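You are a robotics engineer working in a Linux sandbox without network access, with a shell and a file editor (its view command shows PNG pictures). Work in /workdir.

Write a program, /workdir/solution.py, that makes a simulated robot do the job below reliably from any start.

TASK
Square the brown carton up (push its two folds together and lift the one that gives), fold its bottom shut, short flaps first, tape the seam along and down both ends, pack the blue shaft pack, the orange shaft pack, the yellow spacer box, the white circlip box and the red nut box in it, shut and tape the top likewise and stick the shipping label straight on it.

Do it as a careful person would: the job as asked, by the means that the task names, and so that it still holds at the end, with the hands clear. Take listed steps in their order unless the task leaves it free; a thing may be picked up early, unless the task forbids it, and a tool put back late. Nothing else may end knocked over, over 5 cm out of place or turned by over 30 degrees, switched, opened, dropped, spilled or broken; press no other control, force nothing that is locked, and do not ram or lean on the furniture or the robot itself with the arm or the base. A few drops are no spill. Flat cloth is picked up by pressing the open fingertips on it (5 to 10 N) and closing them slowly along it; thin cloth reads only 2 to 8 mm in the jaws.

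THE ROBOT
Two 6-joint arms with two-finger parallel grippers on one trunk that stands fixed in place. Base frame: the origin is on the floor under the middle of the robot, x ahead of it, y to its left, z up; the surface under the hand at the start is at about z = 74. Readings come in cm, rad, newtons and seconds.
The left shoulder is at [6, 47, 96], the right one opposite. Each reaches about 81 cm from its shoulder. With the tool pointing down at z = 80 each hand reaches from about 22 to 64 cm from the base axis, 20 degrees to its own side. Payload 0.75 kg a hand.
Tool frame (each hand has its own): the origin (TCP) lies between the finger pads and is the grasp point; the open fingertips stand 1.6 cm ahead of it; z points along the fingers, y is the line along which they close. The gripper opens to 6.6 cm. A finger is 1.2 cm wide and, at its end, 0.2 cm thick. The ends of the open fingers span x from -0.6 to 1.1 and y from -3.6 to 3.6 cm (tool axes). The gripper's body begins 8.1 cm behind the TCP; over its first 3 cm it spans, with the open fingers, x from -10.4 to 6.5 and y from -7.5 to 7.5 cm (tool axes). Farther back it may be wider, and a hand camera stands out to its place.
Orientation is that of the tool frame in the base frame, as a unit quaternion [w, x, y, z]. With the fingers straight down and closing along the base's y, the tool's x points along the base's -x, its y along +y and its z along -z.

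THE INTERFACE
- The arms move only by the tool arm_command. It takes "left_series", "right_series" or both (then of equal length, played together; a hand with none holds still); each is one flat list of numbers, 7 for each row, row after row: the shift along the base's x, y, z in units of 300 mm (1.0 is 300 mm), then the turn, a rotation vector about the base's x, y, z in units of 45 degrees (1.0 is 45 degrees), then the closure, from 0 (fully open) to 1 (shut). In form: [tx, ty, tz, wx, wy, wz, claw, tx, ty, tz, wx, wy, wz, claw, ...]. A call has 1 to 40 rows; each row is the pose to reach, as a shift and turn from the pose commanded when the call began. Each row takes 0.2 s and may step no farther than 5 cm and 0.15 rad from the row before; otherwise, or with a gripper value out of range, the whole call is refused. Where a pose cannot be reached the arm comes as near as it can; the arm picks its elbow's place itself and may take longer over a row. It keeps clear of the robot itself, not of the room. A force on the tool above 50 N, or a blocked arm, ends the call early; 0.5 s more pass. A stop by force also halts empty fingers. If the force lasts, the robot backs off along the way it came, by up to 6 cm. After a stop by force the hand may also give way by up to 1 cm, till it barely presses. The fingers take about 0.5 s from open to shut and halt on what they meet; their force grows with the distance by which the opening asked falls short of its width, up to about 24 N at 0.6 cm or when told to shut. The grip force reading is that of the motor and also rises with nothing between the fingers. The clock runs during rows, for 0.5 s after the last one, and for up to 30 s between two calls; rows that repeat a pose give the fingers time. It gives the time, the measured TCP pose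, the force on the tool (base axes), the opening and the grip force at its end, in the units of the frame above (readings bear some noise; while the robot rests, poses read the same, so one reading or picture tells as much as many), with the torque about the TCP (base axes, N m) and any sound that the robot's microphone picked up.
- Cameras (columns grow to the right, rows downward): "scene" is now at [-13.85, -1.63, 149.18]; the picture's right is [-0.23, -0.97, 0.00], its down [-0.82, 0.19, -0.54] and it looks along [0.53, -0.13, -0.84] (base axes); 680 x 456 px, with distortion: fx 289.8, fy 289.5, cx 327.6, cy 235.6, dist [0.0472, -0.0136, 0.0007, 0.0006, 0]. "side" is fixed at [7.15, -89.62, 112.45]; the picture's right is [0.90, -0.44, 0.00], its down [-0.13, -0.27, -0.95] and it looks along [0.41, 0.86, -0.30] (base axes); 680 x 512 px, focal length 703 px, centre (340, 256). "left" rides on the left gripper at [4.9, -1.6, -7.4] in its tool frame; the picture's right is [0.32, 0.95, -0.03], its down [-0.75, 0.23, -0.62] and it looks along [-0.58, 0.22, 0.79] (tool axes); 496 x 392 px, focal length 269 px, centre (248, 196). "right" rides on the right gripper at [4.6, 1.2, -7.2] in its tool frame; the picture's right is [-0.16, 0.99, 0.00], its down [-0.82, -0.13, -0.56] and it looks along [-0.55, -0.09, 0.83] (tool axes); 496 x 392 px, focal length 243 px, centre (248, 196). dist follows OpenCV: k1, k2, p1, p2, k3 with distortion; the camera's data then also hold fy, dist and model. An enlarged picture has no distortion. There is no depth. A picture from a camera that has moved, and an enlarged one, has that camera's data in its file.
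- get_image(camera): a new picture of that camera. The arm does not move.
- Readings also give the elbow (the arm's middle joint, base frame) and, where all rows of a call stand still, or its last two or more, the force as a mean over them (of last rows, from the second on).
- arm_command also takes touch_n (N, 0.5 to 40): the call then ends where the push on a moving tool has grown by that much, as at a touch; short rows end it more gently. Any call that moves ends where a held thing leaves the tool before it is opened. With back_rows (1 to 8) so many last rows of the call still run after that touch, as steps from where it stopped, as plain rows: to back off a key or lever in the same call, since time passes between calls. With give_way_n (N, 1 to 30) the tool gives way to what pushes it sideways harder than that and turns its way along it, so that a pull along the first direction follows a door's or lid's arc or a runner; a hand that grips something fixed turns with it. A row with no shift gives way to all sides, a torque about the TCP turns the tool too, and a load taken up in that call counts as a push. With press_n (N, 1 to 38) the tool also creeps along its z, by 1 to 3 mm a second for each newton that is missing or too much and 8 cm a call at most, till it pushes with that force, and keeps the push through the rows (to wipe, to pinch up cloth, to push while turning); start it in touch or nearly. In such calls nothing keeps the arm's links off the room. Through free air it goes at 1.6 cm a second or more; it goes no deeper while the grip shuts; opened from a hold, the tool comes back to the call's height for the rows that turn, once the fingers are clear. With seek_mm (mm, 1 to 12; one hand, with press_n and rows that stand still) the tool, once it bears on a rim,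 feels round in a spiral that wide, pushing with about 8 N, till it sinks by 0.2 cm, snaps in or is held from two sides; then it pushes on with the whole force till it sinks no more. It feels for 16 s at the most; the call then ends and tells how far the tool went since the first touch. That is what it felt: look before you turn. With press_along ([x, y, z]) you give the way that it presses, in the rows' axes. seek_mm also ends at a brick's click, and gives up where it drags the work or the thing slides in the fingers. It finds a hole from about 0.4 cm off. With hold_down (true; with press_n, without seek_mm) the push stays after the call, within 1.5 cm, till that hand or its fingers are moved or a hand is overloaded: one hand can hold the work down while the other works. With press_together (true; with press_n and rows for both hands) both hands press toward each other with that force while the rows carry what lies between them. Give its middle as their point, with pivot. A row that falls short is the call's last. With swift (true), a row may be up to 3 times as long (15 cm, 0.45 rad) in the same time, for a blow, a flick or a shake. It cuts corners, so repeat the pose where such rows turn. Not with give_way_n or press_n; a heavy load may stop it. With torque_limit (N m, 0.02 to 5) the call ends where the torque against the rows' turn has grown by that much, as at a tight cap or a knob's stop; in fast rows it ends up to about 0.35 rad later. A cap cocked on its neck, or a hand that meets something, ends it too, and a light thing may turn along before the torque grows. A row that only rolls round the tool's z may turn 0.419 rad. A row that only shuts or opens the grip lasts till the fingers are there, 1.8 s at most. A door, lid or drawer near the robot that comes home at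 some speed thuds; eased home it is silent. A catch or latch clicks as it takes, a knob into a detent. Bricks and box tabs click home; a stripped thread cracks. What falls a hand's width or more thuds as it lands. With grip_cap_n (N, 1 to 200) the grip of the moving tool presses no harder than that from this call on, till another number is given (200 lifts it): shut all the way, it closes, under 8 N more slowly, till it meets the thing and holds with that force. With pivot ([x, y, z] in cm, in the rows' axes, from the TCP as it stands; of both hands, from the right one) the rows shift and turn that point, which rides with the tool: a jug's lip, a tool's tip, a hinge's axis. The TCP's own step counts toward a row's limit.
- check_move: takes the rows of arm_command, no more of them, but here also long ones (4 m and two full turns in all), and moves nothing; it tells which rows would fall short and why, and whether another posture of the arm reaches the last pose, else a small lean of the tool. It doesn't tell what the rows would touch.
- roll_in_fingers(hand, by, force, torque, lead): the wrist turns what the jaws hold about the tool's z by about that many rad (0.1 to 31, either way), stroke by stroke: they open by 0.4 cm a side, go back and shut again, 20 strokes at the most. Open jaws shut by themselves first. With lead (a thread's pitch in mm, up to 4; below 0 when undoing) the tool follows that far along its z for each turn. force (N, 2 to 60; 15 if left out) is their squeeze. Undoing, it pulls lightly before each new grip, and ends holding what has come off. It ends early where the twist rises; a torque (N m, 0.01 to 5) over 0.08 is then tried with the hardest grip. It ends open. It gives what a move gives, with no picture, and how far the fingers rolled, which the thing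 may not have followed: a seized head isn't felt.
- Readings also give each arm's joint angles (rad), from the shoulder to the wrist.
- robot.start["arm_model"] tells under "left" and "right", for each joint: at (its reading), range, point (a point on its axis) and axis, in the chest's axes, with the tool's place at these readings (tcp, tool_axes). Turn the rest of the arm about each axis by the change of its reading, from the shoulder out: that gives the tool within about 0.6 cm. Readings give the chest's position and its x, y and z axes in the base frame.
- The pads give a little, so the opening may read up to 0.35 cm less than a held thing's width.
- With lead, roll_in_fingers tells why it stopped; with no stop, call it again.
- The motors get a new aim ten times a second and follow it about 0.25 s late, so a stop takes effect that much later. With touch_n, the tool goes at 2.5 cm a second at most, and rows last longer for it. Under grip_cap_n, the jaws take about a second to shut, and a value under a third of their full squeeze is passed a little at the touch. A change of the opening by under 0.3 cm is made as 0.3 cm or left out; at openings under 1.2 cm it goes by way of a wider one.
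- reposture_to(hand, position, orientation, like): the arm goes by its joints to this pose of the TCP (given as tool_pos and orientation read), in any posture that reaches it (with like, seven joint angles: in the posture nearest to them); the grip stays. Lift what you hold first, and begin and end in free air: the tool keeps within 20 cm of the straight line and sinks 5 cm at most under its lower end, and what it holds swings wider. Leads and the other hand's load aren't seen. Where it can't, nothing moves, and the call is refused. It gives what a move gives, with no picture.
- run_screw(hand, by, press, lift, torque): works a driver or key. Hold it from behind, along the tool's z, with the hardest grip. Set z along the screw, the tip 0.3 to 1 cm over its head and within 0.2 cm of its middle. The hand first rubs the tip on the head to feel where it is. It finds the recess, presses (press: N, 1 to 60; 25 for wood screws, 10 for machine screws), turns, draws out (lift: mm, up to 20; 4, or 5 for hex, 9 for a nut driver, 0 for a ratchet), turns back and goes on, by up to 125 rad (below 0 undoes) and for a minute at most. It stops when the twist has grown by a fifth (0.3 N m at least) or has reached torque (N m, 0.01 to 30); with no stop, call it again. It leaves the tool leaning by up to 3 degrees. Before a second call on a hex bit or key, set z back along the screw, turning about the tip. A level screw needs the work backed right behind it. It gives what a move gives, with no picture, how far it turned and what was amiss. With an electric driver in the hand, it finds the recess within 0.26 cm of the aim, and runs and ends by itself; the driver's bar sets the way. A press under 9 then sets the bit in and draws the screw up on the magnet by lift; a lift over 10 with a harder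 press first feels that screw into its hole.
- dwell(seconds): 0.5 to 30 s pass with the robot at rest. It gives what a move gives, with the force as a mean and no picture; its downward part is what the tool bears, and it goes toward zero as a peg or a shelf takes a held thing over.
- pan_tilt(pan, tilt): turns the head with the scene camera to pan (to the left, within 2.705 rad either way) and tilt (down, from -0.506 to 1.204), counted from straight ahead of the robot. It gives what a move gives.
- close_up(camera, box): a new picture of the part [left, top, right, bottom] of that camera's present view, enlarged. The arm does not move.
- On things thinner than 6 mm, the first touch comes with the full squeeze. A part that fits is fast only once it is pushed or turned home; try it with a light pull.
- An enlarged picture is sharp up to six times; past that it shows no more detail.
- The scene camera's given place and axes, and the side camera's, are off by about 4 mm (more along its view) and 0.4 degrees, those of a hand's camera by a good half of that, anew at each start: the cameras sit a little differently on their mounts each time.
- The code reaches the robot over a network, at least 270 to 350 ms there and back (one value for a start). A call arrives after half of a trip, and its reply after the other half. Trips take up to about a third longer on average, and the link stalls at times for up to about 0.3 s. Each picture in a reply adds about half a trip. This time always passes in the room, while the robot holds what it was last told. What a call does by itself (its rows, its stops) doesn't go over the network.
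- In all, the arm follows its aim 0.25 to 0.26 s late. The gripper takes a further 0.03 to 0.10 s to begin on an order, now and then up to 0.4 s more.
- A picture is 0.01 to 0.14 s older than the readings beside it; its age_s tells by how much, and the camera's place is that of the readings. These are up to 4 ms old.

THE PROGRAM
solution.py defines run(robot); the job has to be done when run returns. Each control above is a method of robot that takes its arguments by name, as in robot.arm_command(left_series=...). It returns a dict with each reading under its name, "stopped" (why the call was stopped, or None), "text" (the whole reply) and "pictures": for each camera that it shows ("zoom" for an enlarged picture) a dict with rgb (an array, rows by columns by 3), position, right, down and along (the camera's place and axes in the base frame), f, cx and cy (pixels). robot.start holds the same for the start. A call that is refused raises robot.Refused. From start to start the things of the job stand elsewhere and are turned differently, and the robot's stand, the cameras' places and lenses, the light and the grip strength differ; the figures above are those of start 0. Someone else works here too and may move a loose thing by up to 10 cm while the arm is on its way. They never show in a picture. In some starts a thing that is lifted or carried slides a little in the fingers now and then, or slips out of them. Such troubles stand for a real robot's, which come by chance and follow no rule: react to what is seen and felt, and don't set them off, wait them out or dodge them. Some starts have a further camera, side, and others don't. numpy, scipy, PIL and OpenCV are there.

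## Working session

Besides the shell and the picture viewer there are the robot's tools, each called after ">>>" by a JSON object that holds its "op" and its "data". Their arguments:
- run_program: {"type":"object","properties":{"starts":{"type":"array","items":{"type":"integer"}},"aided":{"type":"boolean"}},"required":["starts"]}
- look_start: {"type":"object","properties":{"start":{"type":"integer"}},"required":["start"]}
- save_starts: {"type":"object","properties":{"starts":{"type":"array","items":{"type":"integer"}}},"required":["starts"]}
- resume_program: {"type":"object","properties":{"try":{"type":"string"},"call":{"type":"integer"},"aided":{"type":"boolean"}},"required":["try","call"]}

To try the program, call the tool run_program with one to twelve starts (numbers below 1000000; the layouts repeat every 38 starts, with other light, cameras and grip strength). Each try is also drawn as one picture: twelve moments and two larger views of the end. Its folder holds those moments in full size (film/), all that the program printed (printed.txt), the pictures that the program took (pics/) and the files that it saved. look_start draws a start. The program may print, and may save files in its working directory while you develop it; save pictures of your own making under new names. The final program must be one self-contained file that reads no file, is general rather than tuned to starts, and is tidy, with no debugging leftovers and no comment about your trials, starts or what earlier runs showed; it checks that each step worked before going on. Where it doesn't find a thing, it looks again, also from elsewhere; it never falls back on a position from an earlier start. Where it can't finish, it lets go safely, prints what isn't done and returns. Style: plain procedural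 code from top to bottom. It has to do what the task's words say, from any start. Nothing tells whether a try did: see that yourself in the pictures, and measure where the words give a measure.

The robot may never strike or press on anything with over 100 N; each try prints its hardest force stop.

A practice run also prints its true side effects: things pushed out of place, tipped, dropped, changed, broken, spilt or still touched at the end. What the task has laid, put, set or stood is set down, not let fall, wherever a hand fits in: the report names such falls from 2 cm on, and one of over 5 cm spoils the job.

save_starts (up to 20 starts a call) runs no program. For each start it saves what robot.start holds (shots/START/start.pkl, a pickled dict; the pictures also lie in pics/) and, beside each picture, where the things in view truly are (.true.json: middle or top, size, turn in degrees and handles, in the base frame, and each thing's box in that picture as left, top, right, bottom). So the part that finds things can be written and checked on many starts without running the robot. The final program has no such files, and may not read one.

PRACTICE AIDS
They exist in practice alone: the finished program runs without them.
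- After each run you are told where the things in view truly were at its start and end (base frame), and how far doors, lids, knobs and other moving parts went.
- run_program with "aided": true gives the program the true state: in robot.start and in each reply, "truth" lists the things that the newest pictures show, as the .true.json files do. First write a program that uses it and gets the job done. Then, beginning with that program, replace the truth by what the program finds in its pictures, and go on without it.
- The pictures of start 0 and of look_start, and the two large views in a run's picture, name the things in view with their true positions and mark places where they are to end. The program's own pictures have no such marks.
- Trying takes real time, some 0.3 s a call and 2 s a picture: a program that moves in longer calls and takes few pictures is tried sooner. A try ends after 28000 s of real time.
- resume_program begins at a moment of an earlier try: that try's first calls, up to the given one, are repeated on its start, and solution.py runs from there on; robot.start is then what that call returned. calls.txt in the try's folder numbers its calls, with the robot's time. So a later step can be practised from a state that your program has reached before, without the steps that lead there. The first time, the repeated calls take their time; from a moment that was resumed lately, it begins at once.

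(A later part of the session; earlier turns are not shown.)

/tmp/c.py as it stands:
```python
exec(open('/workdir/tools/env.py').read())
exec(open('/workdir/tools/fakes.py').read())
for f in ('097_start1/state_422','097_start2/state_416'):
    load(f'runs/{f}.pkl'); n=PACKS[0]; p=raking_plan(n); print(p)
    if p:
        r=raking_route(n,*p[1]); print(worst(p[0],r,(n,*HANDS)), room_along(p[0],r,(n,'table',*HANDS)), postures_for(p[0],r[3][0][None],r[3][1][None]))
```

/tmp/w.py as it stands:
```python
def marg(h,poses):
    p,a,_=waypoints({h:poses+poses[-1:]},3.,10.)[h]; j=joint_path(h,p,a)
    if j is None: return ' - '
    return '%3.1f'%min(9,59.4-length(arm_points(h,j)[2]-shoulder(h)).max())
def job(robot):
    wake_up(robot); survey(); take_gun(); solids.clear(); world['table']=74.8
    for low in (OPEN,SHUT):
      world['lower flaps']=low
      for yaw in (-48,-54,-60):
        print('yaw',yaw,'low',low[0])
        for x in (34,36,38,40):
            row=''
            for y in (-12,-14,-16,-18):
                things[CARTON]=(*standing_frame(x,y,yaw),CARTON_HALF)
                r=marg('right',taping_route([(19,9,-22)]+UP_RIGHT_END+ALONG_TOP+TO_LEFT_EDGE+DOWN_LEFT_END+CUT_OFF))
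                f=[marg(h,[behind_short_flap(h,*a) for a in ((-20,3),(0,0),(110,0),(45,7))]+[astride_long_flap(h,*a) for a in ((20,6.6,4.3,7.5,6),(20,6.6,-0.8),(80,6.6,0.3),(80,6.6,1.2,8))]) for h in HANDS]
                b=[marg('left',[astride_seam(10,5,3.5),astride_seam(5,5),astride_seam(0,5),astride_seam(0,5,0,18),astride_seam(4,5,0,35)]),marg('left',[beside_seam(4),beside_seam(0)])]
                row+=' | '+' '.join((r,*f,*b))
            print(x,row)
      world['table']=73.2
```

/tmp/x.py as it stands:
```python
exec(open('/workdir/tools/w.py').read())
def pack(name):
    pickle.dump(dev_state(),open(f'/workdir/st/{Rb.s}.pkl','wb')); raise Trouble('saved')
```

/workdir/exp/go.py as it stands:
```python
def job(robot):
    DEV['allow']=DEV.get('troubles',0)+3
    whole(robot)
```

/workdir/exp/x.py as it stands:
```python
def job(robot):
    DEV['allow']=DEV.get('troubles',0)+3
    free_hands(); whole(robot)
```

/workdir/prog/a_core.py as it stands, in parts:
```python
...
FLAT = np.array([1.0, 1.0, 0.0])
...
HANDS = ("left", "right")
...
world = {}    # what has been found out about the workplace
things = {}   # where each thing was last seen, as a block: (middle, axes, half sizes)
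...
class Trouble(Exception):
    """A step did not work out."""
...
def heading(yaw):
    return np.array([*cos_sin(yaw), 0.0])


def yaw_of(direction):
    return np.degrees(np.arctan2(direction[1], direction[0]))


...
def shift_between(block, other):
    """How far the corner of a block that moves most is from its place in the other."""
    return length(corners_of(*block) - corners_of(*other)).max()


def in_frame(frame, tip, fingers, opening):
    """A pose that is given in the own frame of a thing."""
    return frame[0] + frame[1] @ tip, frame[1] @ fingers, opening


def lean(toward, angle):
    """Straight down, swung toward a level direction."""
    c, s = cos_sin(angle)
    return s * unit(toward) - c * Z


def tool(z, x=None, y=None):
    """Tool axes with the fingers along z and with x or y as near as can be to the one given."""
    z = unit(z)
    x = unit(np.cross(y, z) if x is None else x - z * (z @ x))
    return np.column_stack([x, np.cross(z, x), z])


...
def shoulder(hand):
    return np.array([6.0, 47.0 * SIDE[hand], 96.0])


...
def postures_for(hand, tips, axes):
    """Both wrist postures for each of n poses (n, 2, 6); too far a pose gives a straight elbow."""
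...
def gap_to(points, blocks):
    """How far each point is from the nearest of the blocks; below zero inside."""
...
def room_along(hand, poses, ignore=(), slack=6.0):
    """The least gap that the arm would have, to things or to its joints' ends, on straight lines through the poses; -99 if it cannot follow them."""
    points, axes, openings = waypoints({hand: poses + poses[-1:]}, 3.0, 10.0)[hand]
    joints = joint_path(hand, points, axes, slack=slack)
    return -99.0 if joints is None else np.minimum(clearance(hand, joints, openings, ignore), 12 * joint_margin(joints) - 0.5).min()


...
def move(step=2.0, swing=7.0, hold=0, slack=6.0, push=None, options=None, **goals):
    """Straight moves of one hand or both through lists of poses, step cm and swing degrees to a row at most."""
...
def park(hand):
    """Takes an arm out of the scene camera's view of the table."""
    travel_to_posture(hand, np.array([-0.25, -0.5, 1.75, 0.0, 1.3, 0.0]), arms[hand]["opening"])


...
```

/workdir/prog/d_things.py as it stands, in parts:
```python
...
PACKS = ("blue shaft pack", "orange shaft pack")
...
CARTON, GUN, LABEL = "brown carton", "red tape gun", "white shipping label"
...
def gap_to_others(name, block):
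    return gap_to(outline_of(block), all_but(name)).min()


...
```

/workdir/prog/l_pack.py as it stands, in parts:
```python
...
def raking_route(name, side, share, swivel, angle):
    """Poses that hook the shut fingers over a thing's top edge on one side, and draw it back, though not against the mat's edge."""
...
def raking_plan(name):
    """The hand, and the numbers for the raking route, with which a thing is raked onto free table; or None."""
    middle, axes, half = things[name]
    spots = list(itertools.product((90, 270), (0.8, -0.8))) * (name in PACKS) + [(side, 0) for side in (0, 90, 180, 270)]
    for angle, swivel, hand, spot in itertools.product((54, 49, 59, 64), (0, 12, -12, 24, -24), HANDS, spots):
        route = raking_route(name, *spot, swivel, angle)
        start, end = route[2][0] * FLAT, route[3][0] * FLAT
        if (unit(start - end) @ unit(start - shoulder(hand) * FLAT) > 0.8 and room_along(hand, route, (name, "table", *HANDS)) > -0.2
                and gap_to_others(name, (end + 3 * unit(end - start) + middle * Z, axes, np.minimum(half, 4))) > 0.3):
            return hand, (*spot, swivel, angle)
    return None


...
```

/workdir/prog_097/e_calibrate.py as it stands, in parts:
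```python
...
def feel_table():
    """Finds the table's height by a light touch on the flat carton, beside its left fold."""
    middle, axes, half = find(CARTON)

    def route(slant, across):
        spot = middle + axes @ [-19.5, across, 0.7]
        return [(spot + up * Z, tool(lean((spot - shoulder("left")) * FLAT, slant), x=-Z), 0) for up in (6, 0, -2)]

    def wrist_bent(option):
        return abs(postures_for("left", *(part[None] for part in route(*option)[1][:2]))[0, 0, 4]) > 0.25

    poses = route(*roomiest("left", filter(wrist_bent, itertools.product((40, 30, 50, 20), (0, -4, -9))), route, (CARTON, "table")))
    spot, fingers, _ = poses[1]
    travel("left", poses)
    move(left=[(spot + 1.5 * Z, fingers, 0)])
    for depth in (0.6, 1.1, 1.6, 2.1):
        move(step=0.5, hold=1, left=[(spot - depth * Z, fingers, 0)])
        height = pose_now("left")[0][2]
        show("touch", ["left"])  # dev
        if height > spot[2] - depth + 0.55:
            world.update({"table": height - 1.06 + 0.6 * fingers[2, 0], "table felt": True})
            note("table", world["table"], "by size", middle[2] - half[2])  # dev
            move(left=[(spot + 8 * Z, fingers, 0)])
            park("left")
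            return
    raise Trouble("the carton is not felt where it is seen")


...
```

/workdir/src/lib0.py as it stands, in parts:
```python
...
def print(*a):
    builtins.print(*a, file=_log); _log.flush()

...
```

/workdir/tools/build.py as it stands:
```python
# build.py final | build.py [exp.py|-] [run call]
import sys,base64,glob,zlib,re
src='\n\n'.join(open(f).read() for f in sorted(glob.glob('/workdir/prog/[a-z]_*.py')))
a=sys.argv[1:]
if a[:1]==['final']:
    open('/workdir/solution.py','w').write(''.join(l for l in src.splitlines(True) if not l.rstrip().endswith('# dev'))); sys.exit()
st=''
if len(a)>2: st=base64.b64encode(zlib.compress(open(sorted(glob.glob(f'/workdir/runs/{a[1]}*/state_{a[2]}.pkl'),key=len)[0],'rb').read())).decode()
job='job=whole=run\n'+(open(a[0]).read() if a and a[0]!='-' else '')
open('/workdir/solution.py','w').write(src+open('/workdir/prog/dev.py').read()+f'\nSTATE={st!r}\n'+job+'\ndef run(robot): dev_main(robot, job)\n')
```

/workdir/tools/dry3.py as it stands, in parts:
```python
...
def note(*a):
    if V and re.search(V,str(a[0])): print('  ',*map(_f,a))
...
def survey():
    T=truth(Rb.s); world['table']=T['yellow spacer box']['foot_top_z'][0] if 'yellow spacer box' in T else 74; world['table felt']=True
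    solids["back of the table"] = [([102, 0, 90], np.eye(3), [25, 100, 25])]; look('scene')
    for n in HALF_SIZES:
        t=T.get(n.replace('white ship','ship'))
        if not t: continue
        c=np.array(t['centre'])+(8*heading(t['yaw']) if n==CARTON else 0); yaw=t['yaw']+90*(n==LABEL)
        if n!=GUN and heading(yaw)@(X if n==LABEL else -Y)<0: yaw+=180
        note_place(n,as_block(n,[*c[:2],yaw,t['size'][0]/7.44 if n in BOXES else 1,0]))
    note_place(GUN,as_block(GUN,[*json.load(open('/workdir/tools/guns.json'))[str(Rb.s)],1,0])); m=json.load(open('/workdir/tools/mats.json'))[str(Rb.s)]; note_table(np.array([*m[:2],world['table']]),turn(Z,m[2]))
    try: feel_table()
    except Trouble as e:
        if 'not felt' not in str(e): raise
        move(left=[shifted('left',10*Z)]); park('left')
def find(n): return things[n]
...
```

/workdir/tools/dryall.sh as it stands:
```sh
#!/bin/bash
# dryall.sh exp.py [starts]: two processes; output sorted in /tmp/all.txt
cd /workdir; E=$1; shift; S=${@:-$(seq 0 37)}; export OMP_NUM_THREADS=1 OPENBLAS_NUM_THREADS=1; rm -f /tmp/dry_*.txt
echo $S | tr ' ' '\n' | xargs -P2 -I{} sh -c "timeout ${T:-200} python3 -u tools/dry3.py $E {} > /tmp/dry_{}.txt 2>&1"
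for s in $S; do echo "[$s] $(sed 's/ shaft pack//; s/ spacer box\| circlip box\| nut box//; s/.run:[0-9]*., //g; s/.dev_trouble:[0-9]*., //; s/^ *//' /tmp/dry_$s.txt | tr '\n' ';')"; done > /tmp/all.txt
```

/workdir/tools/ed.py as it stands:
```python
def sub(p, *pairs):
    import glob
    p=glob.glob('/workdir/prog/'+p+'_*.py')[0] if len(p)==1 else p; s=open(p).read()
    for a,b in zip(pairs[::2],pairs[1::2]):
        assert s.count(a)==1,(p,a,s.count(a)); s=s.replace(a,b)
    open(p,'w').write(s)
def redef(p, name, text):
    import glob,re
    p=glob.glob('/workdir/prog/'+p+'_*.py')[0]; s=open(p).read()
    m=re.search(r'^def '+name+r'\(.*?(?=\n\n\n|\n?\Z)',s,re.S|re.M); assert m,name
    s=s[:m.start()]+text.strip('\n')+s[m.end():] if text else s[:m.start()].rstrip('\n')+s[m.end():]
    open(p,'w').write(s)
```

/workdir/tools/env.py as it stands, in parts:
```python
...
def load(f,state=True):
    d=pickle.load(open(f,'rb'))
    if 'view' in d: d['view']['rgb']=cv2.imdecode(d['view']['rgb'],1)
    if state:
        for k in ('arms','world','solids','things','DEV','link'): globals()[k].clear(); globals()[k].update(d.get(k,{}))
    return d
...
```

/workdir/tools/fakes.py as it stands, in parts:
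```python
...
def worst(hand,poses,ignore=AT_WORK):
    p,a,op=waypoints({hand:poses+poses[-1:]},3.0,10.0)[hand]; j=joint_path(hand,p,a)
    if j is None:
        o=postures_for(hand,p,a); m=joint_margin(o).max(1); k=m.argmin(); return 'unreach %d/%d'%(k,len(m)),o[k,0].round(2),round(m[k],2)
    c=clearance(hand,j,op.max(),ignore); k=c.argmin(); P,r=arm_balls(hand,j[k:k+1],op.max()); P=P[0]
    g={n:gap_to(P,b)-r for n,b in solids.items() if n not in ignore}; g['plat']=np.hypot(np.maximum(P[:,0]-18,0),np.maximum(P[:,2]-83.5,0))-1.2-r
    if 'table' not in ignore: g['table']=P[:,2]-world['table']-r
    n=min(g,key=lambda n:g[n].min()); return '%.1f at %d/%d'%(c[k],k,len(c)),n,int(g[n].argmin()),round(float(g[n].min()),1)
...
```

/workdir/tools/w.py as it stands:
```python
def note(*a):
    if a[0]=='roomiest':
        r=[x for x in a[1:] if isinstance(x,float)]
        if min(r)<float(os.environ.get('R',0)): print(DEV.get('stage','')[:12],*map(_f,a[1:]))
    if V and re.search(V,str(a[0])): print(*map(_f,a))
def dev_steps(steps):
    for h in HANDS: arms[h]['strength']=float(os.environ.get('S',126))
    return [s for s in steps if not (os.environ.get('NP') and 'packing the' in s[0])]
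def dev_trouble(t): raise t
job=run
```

```bash
cd /workdir && cat > /tmp/c2.py <<'E'
exec(open('/workdir/tools/env.py').read())
exec(open('/workdir/tools/fakes.py').read())
load(f'runs/097_start2/state_416.pkl'); n=PACKS[0]
for h,sh in (('left',.8),('left',.9)):
  for a in (49,54,59):
    for sw in (-12,-24,-36,-48):
        r=raking_route(n,90,sh,sw,a); m,ax,half=things[n]; print(h,sh,a,sw,r[2][0],worst(h,r,(n,'table',*HANDS)),worst(h,r[:3],(n,'table',*HANDS))[0])
E
python3 /tmp/c2.py
```

```text
left 0.8 49 -12 [72.47 10.99 76.19] ('unreach 4/10', array([ 0.57,  1.37,  0.4 , -0.47,  0.59,  0.53]), np.float64(-0.18)) unreach 4/6
left 0.8 49 -24 [72.36 10.72 76.19] ('unreach 4/10', array([ 0.52,  1.32,  0.51, -0.11,  0.48,  0.05]), np.float64(-0.09)) unreach 4/6
left 0.8 49 -36 [72.2  10.48 76.19] ('unreach 4/10', array([ 0.47,  1.35,  0.43,  0.28,  0.56, -0.46]), np.float64(-0.15)) unreach 4/6
left 0.8 49 -48 [71.99 10.28 76.19] ('unreach 3/10', array([ 0.42,  1.44,  0.19,  0.45,  0.81, -0.72]), np.float64(-0.39)) unreach 3/6
left 0.8 54 -12 [72.43 11.   76.22] ('unreach 4/10', array([ 0.58,  1.29,  0.62, -0.72,  0.4 ,  0.79]), np.float64(-0.07)) unreach 4/6
left 0.8 54 -24 [72.33 10.74 76.22] ('unreach 4/10', array([ 0.52,  1.26,  0.69, -0.14,  0.27,  0.08]), np.float64(-0.03)) unreach 4/6
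left 0.8 54 -36 [72.17 10.5  76.22] ('unreach 4/10', array([ 0.47,  1.28,  0.63,  0.52,  0.37, -0.7 ]), np.float64(-0.06)) unreach 4/6
left 0.8 54 -48 [71.97 10.31 76.22] ('unreach 4/10', array([ 0.41,  1.41,  0.38,  0.67,  0.64, -0.95]), np.float64(-0.2)) unreach 4/6
left 0.8 59 -12 [72.39 11.01 76.25] ('unreach 4/10', array([ 0.58,  1.26,  0.73, -1.14,  0.3 ,  1.21]), np.float64(-0.04)) unreach 4/6
left 0.8 59 -24 [72.29 10.76 76.25] ('unreach 4/10', array([ 0.52,  1.23,  0.8 , -0.28,  0.11,  0.22]), np.float64(-0.01)) unreach 4/6
left 0.8 59 -36 [72.14 10.53 76.25] ('unreach 4/10', array([ 0.46,  1.25,  0.75,  0.96,  0.26, -1.15]), np.float64(-0.03)) unreach 4/6
left 0.8 59 -48 [71.94 10.34 76.25] ('unreach 4/10', array([ 0.4 ,  1.34,  0.56,  0.96,  0.53, -1.26]), np.float64(-0.12)) unreach 4/6
left 0.9 49 -12 [72.56 12.22 76.19] ('unreach 4/10', array([ 0.56,  1.31,  0.54, -0.49,  0.52,  0.55]), np.float64(-0.08)) unreach 4/6
left 0.9 49 -24 [72.45 11.95 76.19] ('unreach 4/10', array([ 0.5 ,  1.27,  0.61, -0.08,  0.43,  0.01]), np.float64(-0.05)) unreach 4/6
left 0.9 49 -36 [72.29 11.71 76.19] ('unreach 4/10', array([ 0.45,  1.3 ,  0.54,  0.34,  0.52, -0.53]), np.float64(-0.08)) unreach 4/6
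left 0.9 49 -48 [72.08 11.5  76.19] ('unreach 3/10', array([ 0.41,  1.44,  0.19,  0.47,  0.82, -0.75]), np.float64(-0.39)) unreach 3/6
left 0.9 54 -12 [72.52 12.23 76.22] ('unreach 4/10', array([ 0.56,  1.25,  0.7 , -0.76,  0.36,  0.82]), np.float64(-0.03)) unreach 4/6
left 0.9 54 -24 [72.41 11.97 76.22] ('unreach 4/10', array([ 0.5 ,  1.22,  0.75, -0.08,  0.24,  0.01]), np.float64(-0.0)) unreach 4/6
left 0.9 54 -36 [72.25 11.73 76.22] ('unreach 4/10', array([ 0.45,  1.25,  0.7 ,  0.6 ,  0.36, -0.8 ]), np.float64(-0.03)) unreach 4/6
left 0.9 54 -48 [72.05 11.53 76.22] ('unreach 4/10', array([ 0.39,  1.35,  0.48,  0.74,  0.61, -1.04]), np.float64(-0.13)) unreach 4/6
left 0.9 59 -12 [72.47 12.24 76.25] ('unreach 4/10', array([ 0.57,  1.23,  0.8 , -1.23,  0.27,  1.3 ]), np.float64(-0.01)) unreach 4/6
left 0.9 59 -24 [72.37 11.99 76.25] ('0.4 at 6/10', 'white shipping label', 19, 0.4) 0.9 at 4/6
left 0.9 59 -36 [72.22 11.76 76.25] ('unreach 4/10', array([ 0.44,  1.23,  0.8 ,  1.08,  0.27, -1.28]), np.float64(-0.01)) unreach 4/6
left 0.9 59 -48 [72.02 11.57 76.25] ('unreach 4/10', array([ 0.38,  1.31,  0.62,  1.02,  0.53, -1.33]), np.float64(-0.09)) unreach 4/6
```

```bash
cd /workdir && cat > /tmp/e.py <<'E'
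exec(open('/workdir/tools/ed.py').read())
sub('l','(0.8, -0.8))) * (name','(0.8, -0.8, 0.9, -0.9))) * (name','(54, 49, 59, 64), (0, 12','(54, 49, 59, 64, 69), (0, 12')
E
python3 /tmp/e.py; python3 /tmp/c.py; python3 tools/build.py exp/x.py 097_start2 416
```

```text
('right', (90, 0.8, 0, 54))
('2.5 at 3/10', 'back of the table', 4, 2.5) 0.12823922598343884 [[[ 0.45  1.02  1.17 -1.54  0.17  1.64]
  [ 0.45  1.02  1.17  1.6  -0.14 -1.5 ]]]
None
```

>>> {"op": "resume_program", "data": {"try": "097_start2", "call": 416, "aided": true}}

```text
start 2: the program ran to its end; ended at 1034 s after 47 calls; force stops 0; side effects: none; picture: runs/103_start2/film.png
truly, at the start (base frame, cm): brown carton middle [39.2, -3.6, 73.5], turned -78.0 degrees; blue shaft pack middle [64.4, 8.8, 74.5], turned -94.0 degrees; brown carton inside top [34.9, -4.5, 81.7], turned -78.0 degrees; orange shaft pack middle [62.0, -21.5, 74.5], turned -94.0 degrees; yellow spacer box middle [35.0, 24.2, 75.1], turned -111.0 degrees; white circlip box middle [44.2, 35.8, 75.1], turned 123.0 degrees; red nut box middle [46.3, 18.8, 75.2], turned 29.0 degrees; shipping label middle [60.5, 33.8, 80.7], turned -114.0 degrees; brown carton front bottom flap middle [30.3, -5.5, 73.5], turned to 0.0 degrees (shut 90.0, open 0.0); brown carton left bottom flap middle [29.5, 0.0, 74.2], turned to 0.0 degrees (shut 90.0, open 0.0); brown carton left wall middle [38.1, 1.8, 74.2], turned to 2.0 degrees (shut 90.0, open 0.0); brown carton back bottom flap middle [33.6, -21.1, 74.5], turned to 0.0 degrees (shut 90.0, open 0.0); brown carton left top flap middle [46.6, 3.6, 74.2], turned to 0.0 degrees (shut 90.0, open 0.0); brown carton back wall middle [42.6, -19.2, 74.5], turned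 to 178.0 degrees (shut 90.0, open 0.0); brown carton front top flap middle [48.1, -1.7, 73.5], turned to 0.0 degrees (shut 90.0, open 0.0); label feeder middle [62.9, 32.7, 76.9], turned -114.0 degrees
truly, at the end (base frame, cm): brown carton middle [43.2, -0.2, 78.6], turned -92.0 degrees; blue shaft pack middle [68.9, 2.1, 74.5], turned -94.0 degrees; brown carton inside top [35.0, 0.1, 74.1], turned -92.0 degrees; orange shaft pack middle [62.0, -21.5, 74.5], turned -94.0 degrees; yellow spacer box middle [35.0, 24.2, 75.1], turned -111.0 degrees; white circlip box middle [32.8, 42.4, 75.1], turned -89.0 degrees; red nut box middle [31.6, 33.4, 75.1], turned -89.0 degrees; shipping label middle [60.5, 33.8, 80.7], turned -114.0 degrees
truly, parts that move: brown carton front bottom flap turns from 90 (shut) to 0 (open) degrees: 0 at the start, -0.4 to 90.3 on the way, 90.1 at the end; brown carton left bottom flap turns from 90 (shut) to 0 (open) degrees: 0 at the start, -14.1 to 102.5 on the way, 89.8 at the end; brown carton left wall turns from 90 (shut) to 0 (open) degrees: 2 at the start, 2 to 135 on the way, 91.2 at the end; brown carton back bottom flap turns from 90 (shut) to 0 (open) degrees: 0 at the start, -0.4 to 90.3 on the way, 90.1 at the end; brown carton left top flap turns from 90 (shut) to 0 (open) degrees: 0 at the start, -14.5 to 0 on the way, -14.5 at the end; brown carton back wall turns from 90 (shut) to 0 (open) degrees: 178 at the start, 45 to 178 on the way, 88.8 at the end; brown carton front top flap turns from 90 (shut) to 0 (open) degrees: 0 at the start, -9.7 to 2.6 on the way, -9.7 at the end; brown carton back top flap turns from 90 (shut) to 0 (open) degrees: 0 at the start, -9.6 to 1.7 on the way, -9.6 at the end
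Trouble in packing the blue shaft pack: the blue shaft pack is out of reach.
Trouble in packing the blue shaft pack: the blue shaft pack is out of reach.
Trouble in packing the blue shaft pack: the blue shaft pack is out of reach.
```

```bash
cd /workdir && grep -E 'rake|draw |expected|TROUB|CKPT|CRASH|EASED|NEAR|!.*stopp|spotted blue shaft pack scene' runs/103_start2/log.txt | cut -c1-170; (NP=1 T=120 tools/dryall.sh tools/w.py; grep -v ' ok ' /tmp/all.txt)
```

```text
427 spotted blue shaft pack scene 0.99 0.99 [68.98  1.66 74.68] -93.90 err [-0.05 -0.12 -0.07] 0.10
427 rake blue shaft pack None
427 TROUBLE the blue shaft pack is out of reach (pack:2386 rake_nearer:2279)
427 CKPT trouble t 984.10 cpu 1.25
439 spotted blue shaft pack scene 0.99 0.99 [68.97  1.66 74.68] -93.90 err [-0.06 -0.12 -0.07] 0.10
439 rake blue shaft pack None
439 TROUBLE the blue shaft pack is out of reach (pack:2386 rake_nearer:2279)
439 CKPT trouble t 1000.20 cpu 1.82
451 spotted blue shaft pack scene 0.99 0.99 [68.97  1.66 74.68] -93.90 err [-0.06 -0.12 -0.07] 0.10
451 rake blue shaft pack None
451 TROUBLE the blue shaft pack is out of reach (pack:2386 rake_nearer:2279)
451 CKPT trouble t 1016.40 cpu 2.40
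463 spotted blue shaft pack scene 0.99 0.99 [68.98  1.66 74.68] -93.90 err [-0.06 -0.12 -0.07] 0.10
463 rake blue shaft pack None
463 TROUBLE the blue shaft pack is out of reach (pack:2386 rake_nearer:2279)
463 CKPT trouble t 1032.30 cpu 3.00
463 CRASH Trouble the blue shaft pack is out of reach (job:2687 run:2582 dev_trouble:2676 run:2578 pack:2386 rake_nearer:2279)
463 CKPT end t 1032.30 cpu 3.00
```

```bash
cd /workdir && cat > /tmp/c2.py <<'E'
exec(open('/workdir/tools/env.py').read())
exec(open('/workdir/tools/fakes.py').read())
load(f'runs/097_start2/state_416.pkl'); n=PACKS[0]
for h,sh in (('left',.9),('left',.94)):
  for a in (59,64,69):
    for sw in (-12,-18,-24,-30):
        r=raking_route(n,90,sh,sw,a); m,ax,half=things[n]; print(h,sh,a,sw,postures_for(h,r[2][0][None],r[2][1][None])[0,0],worst(h,r,(n,'table',*HANDS))[:2],room_along(h,r,(n,'table',*HANDS)))
E
python3 /tmp/c2.py
```

```text
left 0.9 59 -12 [ 0.57  1.23  0.8  -1.23  0.27  1.3 ] ('unreach 4/10', array([ 0.57,  1.23,  0.8 , -1.23,  0.27,  1.3 ])) -99.0
left 0.9 59 -18 [ 0.54  1.21  0.84 -1.1   0.15  1.1 ] ('unreach 4/10', array([ 0.54,  1.21,  0.84, -1.1 ,  0.15,  1.1 ])) -99.0
left 0.9 59 -24 [ 0.5   1.2   0.85 -0.1   0.08  0.04] ('0.4 at 6/10', 'white shipping label') -0.3076510809341997
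left 0.9 59 -30 [ 0.47  1.21  0.84  0.94  0.15 -1.08] ('unreach 4/10', array([ 0.47,  1.21,  0.84,  0.94,  0.15, -1.08])) -99.0
left 0.9 64 -12 [ 0.57  1.23  0.87 -1.84  0.27  1.9 ] ('unreach 4/10', array([ 0.57,  1.23,  0.87, -1.84,  0.27,  1.9 ])) -99.0
left 0.9 64 -18 [ 0.54  1.21  0.9  -2.21  0.16  2.21] ('unreach 4/10', array([ 0.54,  1.21,  0.9 , -2.21,  0.16,  2.21])) -99.0
left 0.9 64 -24 [0.5  1.2  0.92 3.09 0.11 3.13] ('0.4 at 6/10', 'white shipping label') -0.279518338776537
left 0.9 64 -30 [ 0.47  1.21  0.9   2.07  0.16 -2.21] ('unreach 4/10', array([ 0.47,  1.21,  0.9 ,  2.07,  0.16, -2.21])) -99.0
left 0.9 69 -12 [ 0.57  1.24  0.91 -2.26  0.34  2.32] ('unreach 4/10', array([ 0.57,  1.24,  0.91, -2.26,  0.34,  2.32])) -99.0
left 0.9 69 -18 [ 0.54  1.22  0.95 -2.67  0.27  2.67] ('unreach 4/10', array([ 0.54,  1.22,  0.95, -2.67,  0.27,  2.67])) -99.0
left 0.9 69 -24 [0.5  1.21 0.96 3.07 0.25 3.14] ('unreach 4/10', array([0.5 , 1.21, 0.96, 3.07, 0.25, 3.14])) -99.0
left 0.9 69 -30 [ 0.47  1.22  0.95  2.53  0.27 -2.67] ('unreach 4/10', array([ 0.47,  1.22,  0.95,  2.53,  0.27, -2.67])) -99.0
left 0.94 59 -12 [ 0.56  1.22  0.82 -1.27  0.26  1.33] ('unreach 4/10', array([ 0.56,  1.22,  0.82, -1.27,  0.26,  1.33])) -99.0
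left 0.94 59 -18 [ 0.53  1.2   0.86 -1.16  0.14  1.15] ('1.1 at 4/10', 'white shipping label') -0.2576859901031874
left 0.94 59 -24 [ 0.5   1.2   0.87  0.02  0.06 -0.1 ] ('-0.1 at 6/10', 'white shipping label') -0.1960463491809108
left 0.94 59 -30 [ 0.46  1.2   0.86  1.03  0.15 -1.16] ('-1.3 at 6/10', 'white shipping label') -1.3453012585493238
left 0.94 64 -12 [ 0.56  1.22  0.89 -1.89  0.26  1.95] ('unreach 4/10', array([ 0.56,  1.22,  0.89, -1.89,  0.26,  1.95])) -99.0
left 0.94 64 -18 [ 0.53  1.2   0.92 -2.3   0.16  2.29] ('1.1 at 4/10', 'white shipping label') -0.23933351014030535
left 0.94 64 -24 [ 0.5   1.19  0.93  3.01  0.12 -3.08] ('-0.1 at 6/10', 'white shipping label') -0.17998952159761217
left 0.94 64 -30 [ 0.46  1.2   0.92  2.09  0.17 -2.23] ('-1.4 at 6/10', 'white shipping label') -1.4070129120055115
left 0.94 69 -12 [ 0.57  1.23  0.93 -2.31  0.34  2.36] ('unreach 4/10', array([ 0.57,  1.23,  0.93, -2.31,  0.34,  2.36])) -99.0
left 0.94 69 -18 [ 0.53  1.21  0.97 -2.72  0.28  2.71] ('unreach 4/10', array([ 0.53,  1.21,  0.97, -2.72,  0.28,  2.71])) -99.0
left 0.94 69 -24 [ 0.5   1.21  0.98  3.04  0.26 -3.11] ('unreach 4/10', array([ 0.5 ,  1.21,  0.98,  3.04,  0.26, -3.11])) -99.0
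left 0.94 69 -30 [ 0.46  1.21  0.96  2.52  0.28 -2.66] ('unreach 4/10', array([ 0.46,  1.21,  0.96,  2.52,  0.28, -2.66])) -99.0
```

```bash
cd /workdir && cat > /tmp/e.py <<'E'
exec(open('/workdir/tools/ed.py').read())
redef('l','raking_route','''def raking_route(name, side, share, yaw, angle, beyond):
    """Poses that hook the shut fingers over a thing's top edge on one side, and draw it back, though not against the mat's edge."""
    (middle, axes, half), away = things[name], heading(yaw)
    fingers, spot = tool(lean(away, angle), x=-Z), half * share * heading(side + 90)
    tip = spot + half * (heading(side) + Z) + beyond * (away - 0.33 * Z) - 0.6 * fingers[:, 0]
    pull = np.clip(abs(gap_to(middle + axes @ (spot - half * heading(side)), [world["mat"]])), 1.5, 4)
    return [in_frame(things[name], tip - back * away + up * Z, fingers, 0) for back, up in ((4, 7), (0, 2), (0, 0), (pull, 0), (pull, 5))]
''')
redef('l','raking_plan','''def raking_plan(name):
    """The hand, and the numbers for the raking route, with which a thing is raked onto free table; or None."""
    middle, axes, half = things[name]
    spots = list(itertools.product((90, 270), (0.8, -0.8, 0.92, -0.92))) * (name in PACKS) + [(side, 0) for side in (0, 90, 180, 270)]
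    for beyond, angle, swivel, hand, (side, share) in itertools.product((1, 0.6), (54, 61, 48), (0, 8, -8, 16, -16), HANDS, spots):
        yaw = swivel + yaw_of((middle - shoulder(hand)) @ axes + half * share * heading(side + 90))
        route = raking_route(name, side, share, yaw, angle, beyond)
        raked_part = (route[3][0] * FLAT + middle * Z - 3 * axes @ heading(yaw), axes, np.minimum(half, 4))
        if heading(yaw) @ heading(side) > 0.75 and gap_to_others(name, raked_part) > 0.3 and room_along(hand, route, (name, "table", *HANDS)) > -0.3:
            return hand, (side, share, yaw, angle, beyond)
    return None
''')
E
python3 /tmp/e.py; python3 /tmp/c.py; python3 tools/build.py exp/x.py 097_start2 416
```

```text
('right', (90, 0.8, np.float64(98.1032845912119), 54, 1))
('2.5 at 3/10', 'back of the table', 4, 2.5) 0.24485848924665987 [[[ 0.4   1.01  1.19  2.85  0.03 -2.86]
  [ 0.4   1.01  1.19 -0.3   0.01  0.28]]]
('left', (90, 0.92, np.float64(65.74929331033482), 61, 1))
('0.1 at 6/10', 'white shipping label', 19, 0.1) -0.21544565694124174 [[[ 0.5   1.05  1.2   3.03  0.19 -3.1 ]
  [ 0.5   1.05  1.2  -0.11 -0.16  0.04]]]
```

>>> {"op": "resume_program", "data": {"try": "097_start2", "call": 416, "aided": true}}

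```text
start 2: the program ran to its end; ended at 1712 s after 326 calls; force stops 0; side effects: none; picture: runs/104_start2/film.png
truly, at the start (base frame, cm): brown carton middle [39.2, -3.6, 73.5], turned -78.0 degrees; blue shaft pack middle [64.4, 8.8, 74.5], turned -94.0 degrees; brown carton inside top [34.9, -4.5, 81.7], turned -78.0 degrees; orange shaft pack middle [62.0, -21.5, 74.5], turned -94.0 degrees; yellow spacer box middle [35.0, 24.2, 75.1], turned -111.0 degrees; white circlip box middle [44.2, 35.8, 75.1], turned 123.0 degrees; red nut box middle [46.3, 18.8, 75.2], turned 29.0 degrees; shipping label middle [60.5, 33.8, 80.7], turned -114.0 degrees; brown carton front bottom flap middle [30.3, -5.5, 73.5], turned to 0.0 degrees (shut 90.0, open 0.0); brown carton left bottom flap middle [29.5, 0.0, 74.2], turned to 0.0 degrees (shut 90.0, open 0.0); brown carton left wall middle [38.1, 1.8, 74.2], turned to 2.0 degrees (shut 90.0, open 0.0); brown carton back bottom flap middle [33.6, -21.1, 74.5], turned to 0.0 degrees (shut 90.0, open 0.0); brown carton left top flap middle [46.6, 3.6, 74.2], turned to 0.0 degrees (shut 90.0, open 0.0); brown carton back wall middle [42.6, -19.2, 74.5], turned to 178.0 degrees (shut 90.0, open 0.0); brown carton front top flap middle [48.1, -1.7, 73.5], turned to 0.0 degrees (shut 90.0, open 0.0); label feeder middle [62.9, 32.7, 76.9], turned -114.0 degrees
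truly, at the end (base frame, cm): brown carton middle [43.9, -10.8, 78.6], turned -54.0 degrees; blue shaft pack middle [34.6, -16.9, 75.5], turned -55.0 degrees; orange shaft pack middle [39.1, -14.4, 75.5], turned 127.0 degrees; yellow spacer box middle [42.4, -22.5, 78.8], turned -53.0 degrees; white circlip box middle [32.4, -8.7, 78.8], turned -54.0 degrees; red nut box middle [37.3, -15.8, 78.8], turned -54.0 degrees; shipping label middle [40.2, -13.3, 83.8], turned -142.0 degrees
truly, parts that move: brown carton front bottom flap turns from 90 (shut) to 0 (open) degrees: 0 at the start, 0 to 90.1 on the way, 90 at the end; brown carton left bottom flap turns from 90 (shut) to 0 (open) degrees: 0 at the start, 0 to 89.8 on the way, 89.7 at the end; brown carton left wall turns from 90 (shut) to 0 (open) degrees: 2 at the start, 2 to 91.2 on the way, 91.1 at the end; brown carton back bottom flap turns from 90 (shut) to 0 (open) degrees: 0 at the start, 0 to 90.1 on the way, 90 at the end; brown carton left top flap turns from 90 (shut) to 0 (open) degrees: 0 at the start, -14.5 to 101 on the way, 89.9 at the end; brown carton back wall turns from 90 (shut) to 0 (open) degrees: 178 at the start, 88.8 to 178 on the way, 88.9 at the end; brown carton front top flap turns from 90 (shut) to 0 (open) degrees: 0 at the start, -9.7 to 90.3 on the way, 90.2 at the end; brown carton right bottom flap turns from 90 (shut) to 0 (open) degrees: 89.8 at the start, 89.7 to 89.8 on the way, 89.7 at the end
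```

```bash
cd /workdir && grep -E 'rake|draw |expected|TROUB|CKPT|CRASH|EASED|NEAR|!.*stopp|spotted blue shaft pack scene' runs/104_start2/log.txt | cut -c1-170
```

```text
427 spotted blue shaft pack scene 0.99 0.99 [68.97  1.65 74.68] -93.90 err [-0.06 -0.12 -0.07] 0.10
427 rake blue shaft pack (left (90 0.92 65.74 61 1))
438 spotted blue shaft pack scene 1.00 1.00 [67.05  2.9  74.68] -85.00 err [-0.09 -0.18 -0.07] 0.00
441 draw blue shaft pack left -10.82 ppLpLpLppp (0 12 31)
453 expected [55.54 20.85 74.68] -60.89
473 CKPT packing the orange shaft pack t 1094.70 cpu 3.47
478 draw orange shaft pack right -10.82 LLLLL (180 48 -18)
489 expected [ 53.63 -23.9   74.68] -56.12
511 CKPT packing the yellow spacer box t 1182.60 cpu 6.61
532 CKPT packing the white circlip box t 1230.50 cpu 7.81
553 CKPT packing the red nut box t 1277.30 cpu 10.83
574 CKPT bringing it back to the taping place t 1323.60 cpu 11.96
586 CKPT shutting and taping its top t 1348.40 cpu 12.82
601 ! (stopped in row 12 (left hand): the held thing left the tool; the commanded pose is now the measured one)
603 CKPT  t 1398.90 cpu 16.74
707 CKPT putting the tape gun back t 1622.80 cpu 24.28
708 CKPT sticking the label on t 1622.80 cpu 24.44
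742 CKPT DONE t 1710.00 cpu 26.63
742 CKPT end t 1710.00 cpu 26.63
```

```bash
cd /workdir && cat > /tmp/e.py <<'E'
exec(open('/workdir/tools/ed.py').read())
sub('e','''        if height > spot[2] - depth + 0.55:
            world.update({"table": height - 1.06 + 0.6 * fingers[2, 0], "table felt": True})
            note("table", world["table"], "by size", middle[2] - half[2])  # dev
            move(left=[(spot + 8 * Z, fingers, 0)])
            park("left")
            return
    raise Trouble("the carton is not felt where it is seen")
''','''        if felt := height > spot[2] - depth + 0.55:
            break
    move(left=[(spot + 8 * Z, fingers, 0)])
    park("left")
    if not felt or shift_between(find(CARTON), (middle, axes, half)) > 2:
        raise Trouble("the carton is not felt where it is seen")
    world.update({"table": height - 1.06 + 0.6 * fingers[2, 0], "table felt": True})
    note("table", world["table"], "by size", middle[2] - half[2])  # dev
''')
E
python3 /tmp/e.py; sed -i 's/+3$/+6/' exp/go.py; sed -i "s/        move(left=\[shifted('left',10\*Z)\]); park('left')//" tools/dry3.py; NP=1 T=120 tools/dryall.sh tools/w.py 0 11; cat /tmp/all.txt; python3 tools/build.py exp/go.py; rm -rf prog_105; cp -r prog prog_105
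```

```text
[0] turning it o left -0.00 (0 17);0 ok 892 314 8.3;
[11] 11 ok 958 339 9.2;
```

>>> {"op": "run_program", "data": {"starts": [0,4,6,8,9,11,12,13,14,16,25,26], "aided": true}}

```text
start 0: the program ran to its end; ended at 1616 s after 699 calls; force stops 0; side effects: none; picture: runs/105_start0/film.png
truly, at the start (base frame, cm): brown carton middle [36.7, -8.2, 74.2], turned -94.0 degrees; blue shaft pack middle [55.3, -0.3, 75.2], turned -95.0 degrees; brown carton inside top [32.2, -7.9, 82.4], turned -94.0 degrees; orange shaft pack middle [54.6, -30.7, 75.2], turned -88.0 degrees; yellow spacer box middle [45.1, 12.3, 75.6], turned -37.0 degrees; white circlip box middle [31.0, 12.9, 75.6], turned -176.0 degrees; red nut box middle [32.3, 32.5, 75.6], turned 102.0 degrees; shipping label middle [48.8, 24.0, 81.3], turned -94.0 degrees; brown carton left bottom flap middle [28.3, -2.1, 74.9], turned to 0.0 degrees (shut 90.0, open 0.0); brown carton front bottom flap middle [27.6, -7.5, 74.2], turned to 0.0 degrees (shut 90.0, open 0.0); brown carton left wall middle [37.1, -2.7, 74.9], turned to 2.0 degrees (shut 90.0, open 0.0); label feeder middle [51.3, 23.8, 77.6], turned -94.0 degrees; brown carton back bottom flap middle [26.4, -23.5, 75.2], turned to 0.0 degrees (shut 90.0, open 0.0); brown carton back wall middle [35.5, -24.2, 75.2], turned to 178.0 degrees (shut 90.0, open 0.0); brown carton left top flap middle [45.8, -3.4, 74.9], turned to 0.0 degrees (shut 90.0, open 0.0); brown carton front top flap middle [45.8, -8.9, 74.2], turned to 0.0 degrees (shut 90.0, open 0.0)
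truly, at the end (base frame, cm): brown carton middle [41.7, -10.7, 79.3], turned -53.0 degrees; blue shaft pack middle [37.8, -13.3, 76.2], turned 128.0 degrees; brown carton inside top [35.2, -15.6, 74.8], turned -53.0 degrees; orange shaft pack middle [33.0, -16.6, 76.2], turned 127.0 degrees; yellow spacer box middle [30.2, -8.3, 79.3], turned -53.0 degrees; white circlip box middle [35.1, -15.8, 79.3], turned -54.0 degrees; red nut box middle [40.3, -22.4, 79.3], turned -53.0 degrees; shipping label middle [38.2, -12.7, 84.5], turned -142.0 degrees; red tape gun middle [37.5, -53.3, 76.7], turned 53.0 degrees
truly, parts that move: brown carton left bottom flap turns from 90 (shut) to 0 (open) degrees: 0 at the start, -15.6 to 106.7 on the way, 89.7 at the end; brown carton front bottom flap turns from 90 (shut) to 0 (open) degrees: 0 at the start, 0 to 90.3 on the way, 90 at the end; brown carton left wall turns from 90 (shut) to 0 (open) degrees: 2 at the start, 2 to 98.2 on the way, 91.9 at the end; brown carton back bottom flap turns from 90 (shut) to 0 (open) degrees: 0 at the start, 0 to 90.3 on the way, 90 at the end; brown carton back wall turns from 90 (shut) to 0 (open) degrees: 178 at the start, 45 to 178 on the way, 88.1 at the end; brown carton left top flap turns from 90 (shut) to 0 (open) degrees: 0 at the start, -15.5 to 105.4 on the way, 90 at the end; brown carton front top flap turns from 90 (shut) to 0 (open) degrees: 0 at the start, -9.9 to 90.3 on the way, 90.3 at the end; brown carton right bottom flap turns from 90 (shut) to 0 (open) degrees: -0 at the start, -15.2 to 110.7 on the way, 89.7 at the end

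start 4: the program ran to its end; ended at 1800 s after 797 calls; force stops 0; side effects: ct circlips broken; picture: runs/105_start4/film.png
truly, at the start (base frame, cm): brown carton middle [48.6, -19.8, 75.4], turned -90.0 degrees; blue shaft pack middle [65.5, -36.8, 76.4], turned 90.0 degrees; brown carton inside top [44.1, -19.8, 83.5], turned -90.0 degrees; orange shaft pack middle [64.5, -9.1, 76.4], turned 99.0 degrees; yellow spacer box middle [41.3, 10.6, 76.9], turned 6.0 degrees; white circlip box middle [47.6, 3.0, 76.9], turned 9.0 degrees; red nut box middle [32.8, 11.8, 76.9], turned -74.0 degrees; shipping label middle [61.3, 13.5, 82.5], turned -108.0 degrees; brown carton left bottom flap middle [39.9, -14.3, 76.0], turned to 0.0 degrees (shut 90.0, open 0.0); brown carton front bottom flap middle [39.5, -19.8, 75.4], turned to 0.0 degrees (shut 90.0, open 0.0); brown carton left wall middle [48.6, -14.3, 76.0], turned to 2.0 degrees (shut 90.0, open 0.0); label feeder middle [63.8, 12.7, 78.7], turned -108.0 degrees; brown carton back bottom flap middle [39.4, -35.8, 76.3], turned to 0.0 degrees (shut 90.0, open 0.0); brown carton left top flap middle [57.4, -14.4, 76.0], turned to 0.0 degrees (shut 90.0, open 0.0); brown carton back wall middle [48.5, -35.8, 76.3], turned to 178.0 degrees (shut 90.0, open 0.0); brown carton right bottom flap middle [39.7, -41.3, 75.6], turned to -0.0 degrees (shut 90.0, open 0.0)
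truly, at the end (base frame, cm): brown carton middle [44.7, -11.3, 80.4], turned -51.0 degrees; blue shaft pack middle [40.6, -14.5, 77.3], turned 129.0 degrees; brown carton inside top [38.3, -16.5, 76.0], turned -51.0 degrees; orange shaft pack middle [36.4, -17.8, 77.3], turned -52.0 degrees; yellow spacer box middle [33.2, -10.0, 80.6], turned 129.0 degrees; white circlip box middle [43.9, -23.5, 80.6], turned -51.0 degrees; red nut box middle [38.4, -16.5, 80.6], turned 128.0 degrees; shipping label middle [41.2, -14.0, 85.7], turned -140.0 degrees
truly, parts that move: brown carton left bottom flap turns from 90 (shut) to 0 (open) degrees: 0 at the start, -14.9 to 102.2 on the way, 89.7 at the end; brown carton front bottom flap turns from 90 (shut) to 0 (open) degrees: 0 at the start, 0 to 90.3 on the way, 90 at the end; brown carton left wall turns from 90 (shut) to 0 (open) degrees: 2 at the start, 2 to 98.7 on the way, 91 at the end; brown carton back bottom flap turns from 90 (shut) to 0 (open) degrees: 0 at the start, -0.2 to 90.3 on the way, 90 at the end; brown carton left top flap turns from 90 (shut) to 0 (open) degrees: 0 at the start, -14.1 to 103.3 on the way, 89.9 at the end; brown carton back wall turns from 90 (shut) to 0 (open) degrees: 178 at the start, 45 to 178 on the way, 89 at the end; brown carton right bottom flap turns from 90 (shut) to 0 (open) degrees: -0 at the start, -10.4 to 109.6 on the way, 89.7 at the end; brown carton front top flap turns from 90 (shut) to 0 (open) degrees: 0 at the start, -8.7 to 90.3 on the way, 90.2 at the end
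Trouble in packing the white circlip box: the white circlip box is not in the jaws.
Trouble in packing the white circlip box: the white circlip box is not in the jaws.

start 6: the program ran to its end; ended at 906 s after 406 calls; force stops 0; side effects: none; picture: runs/105_start6/film.png
truly, at the start (base frame, cm): brown carton middle [35.9, -2.7, 74.3], turned -94.0 degrees; blue shaft pack middle [57.8, -25.1, 75.3], turned -98.0 degrees; brown carton inside top [31.5, -2.4, 82.5], turned -94.0 degrees; orange shaft pack middle [67.7, 14.0, 75.3], turned 170.0 degrees; yellow spacer box middle [52.2, 26.2, 75.8], turned 72.0 degrees; white circlip box middle [33.4, 34.5, 75.8], turned -105.0 degrees; red nut box middle [48.3, 16.9, 75.8], turned -128.0 degrees; shipping label middle [64.1, 26.7, 81.4], turned -105.0 degrees; brown carton back wall middle [34.9, -18.6, 75.3], turned to 178.0 degrees (shut 90.0, open 0.0); brown carton front bottom flap middle [26.8, -2.1, 74.3], turned to 0.0 degrees (shut 90.0, open 0.0); brown carton left wall middle [36.2, 2.8, 75.0], turned to 2.0 degrees (shut 90.0, open 0.0); brown carton back bottom flap middle [25.8, -18.1, 75.3], turned to 0.0 degrees (shut 90.0, open 0.0); brown carton front top flap middle [45.0, -3.2, 74.3], turned to 0.0 degrees (shut 90.0, open 0.0); brown carton left bottom flap middle [27.5, 3.4, 75.0], turned to 0.0 degrees (shut 90.0, open 0.0); brown carton back top flap middle [44.0, -19.2, 75.3], turned to 0.0 degrees (shut 90.0, open 0.0); brown carton left top flap middle [45.0, 2.3, 75.0], turned to 0.0 degrees (shut 90.0, open 0.0)
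truly, at the end (base frame, cm): brown carton middle [37.5, 0.5, 87.3], turned -39.0 degrees; blue shaft pack middle [57.8, -25.1, 75.3], turned -98.0 degrees; brown carton inside top [42.7, 6.8, 91.7], turned -39.0 degrees; orange shaft pack middle [67.7, 14.0, 75.3], turned 170.0 degrees; yellow spacer box middle [52.2, 26.2, 75.8], turned 72.0 degrees; white circlip box middle [33.4, 34.5, 75.8], turned -105.0 degrees; red nut box middle [31.0, 25.6, 75.8], turned 90.0 degrees; shipping label middle [64.1, 26.7, 81.4], turned -105.0 degrees; red tape gun middle [41.0, -47.1, 76.8], turned -22.0 degrees
truly, parts that move: brown carton back wall turns from 90 (shut) to 0 (open) degrees: 178 at the start, 45.4 to 178 on the way, 89.7 at the end; brown carton front bottom flap turns from 90 (shut) to 0 (open) degrees: 0 at the start, 0 to 72.9 on the way, 40.4 at the end; brown carton left wall turns from 90 (shut) to 0 (open) degrees: 2 at the start, 2 to 99.8 on the way, 90.3 at the end; brown carton back bottom flap turns from 90 (shut) to 0 (open) degrees: 0 at the start, 0 to 75.8 on the way, 49.7 at the end; brown carton front top flap turns from 90 (shut) to 0 (open) degrees: 0 at the start, -2.5 to 0.4 on the way, -2.5 at the end; brown carton left bottom flap turns from 90 (shut) to 0 (open) degrees: 0 at the start, -14.6 to 103 on the way, 87.4 at the end; brown carton back top flap turns from 90 (shut) to 0 (open) degrees: 0 at the start, 0 to 5.8 on the way, 0.6 at the end; brown carton left top flap turns from 90 (shut) to 0 (open) degrees: 0 at the start, 0 to 0 on the way, -0 at the end
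Trouble in shutting and taping its bottom: the long flaps do not come over the short ones.
Trouble in shutting and taping its bottom: the long flaps do not come over the short ones.
Trouble in shutting and taping its bottom: the long flaps do not come over the short ones.
Trouble in shutting and taping its bottom: the carton is not as expected.
Trouble in shutting and taping its bottom: the carton is not as expected.
Not done: shutting and taping its bottom, bringing it to the packing place, turning it over, spreading its flaps, packing the blue shaft pack, packing the orange shaft pack, packing the yellow spacer box, packing the white circlip box, packing the red nut box, bringing it back to the taping place, shutting and taping its top, putting the tape gun back, sticking the label on.

start 8: the program ran to its end; ended at 1643 s after 716 calls; force stops 0; side effects: none; picture: runs/105_start8/film.png
truly, at the start (base frame, cm): brown carton middle [38.7, -18.4, 74.7], turned -90.0 degrees; blue shaft pack middle [63.4, -12.0, 75.7], turned -98.0 degrees; brown carton inside top [34.2, -18.4, 82.8], turned -90.0 degrees; orange shaft pack middle [62.7, -39.9, 75.7], turned -109.0 degrees; yellow spacer box middle [43.5, 11.8, 76.3], turned 3.0 degrees; white circlip box middle [45.2, 21.9, 76.3], turned -88.0 degrees; red nut box middle [33.9, 12.0, 76.3], turned 27.0 degrees; shipping label middle [58.5, 13.9, 81.8], turned -70.0 degrees; brown carton left wall middle [38.7, -12.9, 75.3], turned to 2.0 degrees (shut 90.0, open 0.0); brown carton front bottom flap middle [29.5, -18.4, 74.7], turned to 0.0 degrees (shut 90.0, open 0.0); brown carton left bottom flap middle [29.9, -12.9, 75.3], turned to 0.0 degrees (shut 90.0, open 0.0);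 brown carton front top flap middle [47.8, -18.5, 74.7], turned to 0.0 degrees (shut 90.0, open 0.0); brown carton left top flap middle [47.4, -13.0, 75.3], turned to 0.0 degrees (shut 90.0, open 0.0); brown carton back wall middle [38.6, -34.4, 75.6], turned to 178.0 degrees (shut 90.0, open 0.0); brown carton back bottom flap middle [29.4, -34.4, 75.6], turned to 0.0 degrees (shut 90.0, open 0.0); brown carton back top flap middle [47.7, -34.5, 75.6], turned to 0.0 degrees (shut 90.0, open 0.0)
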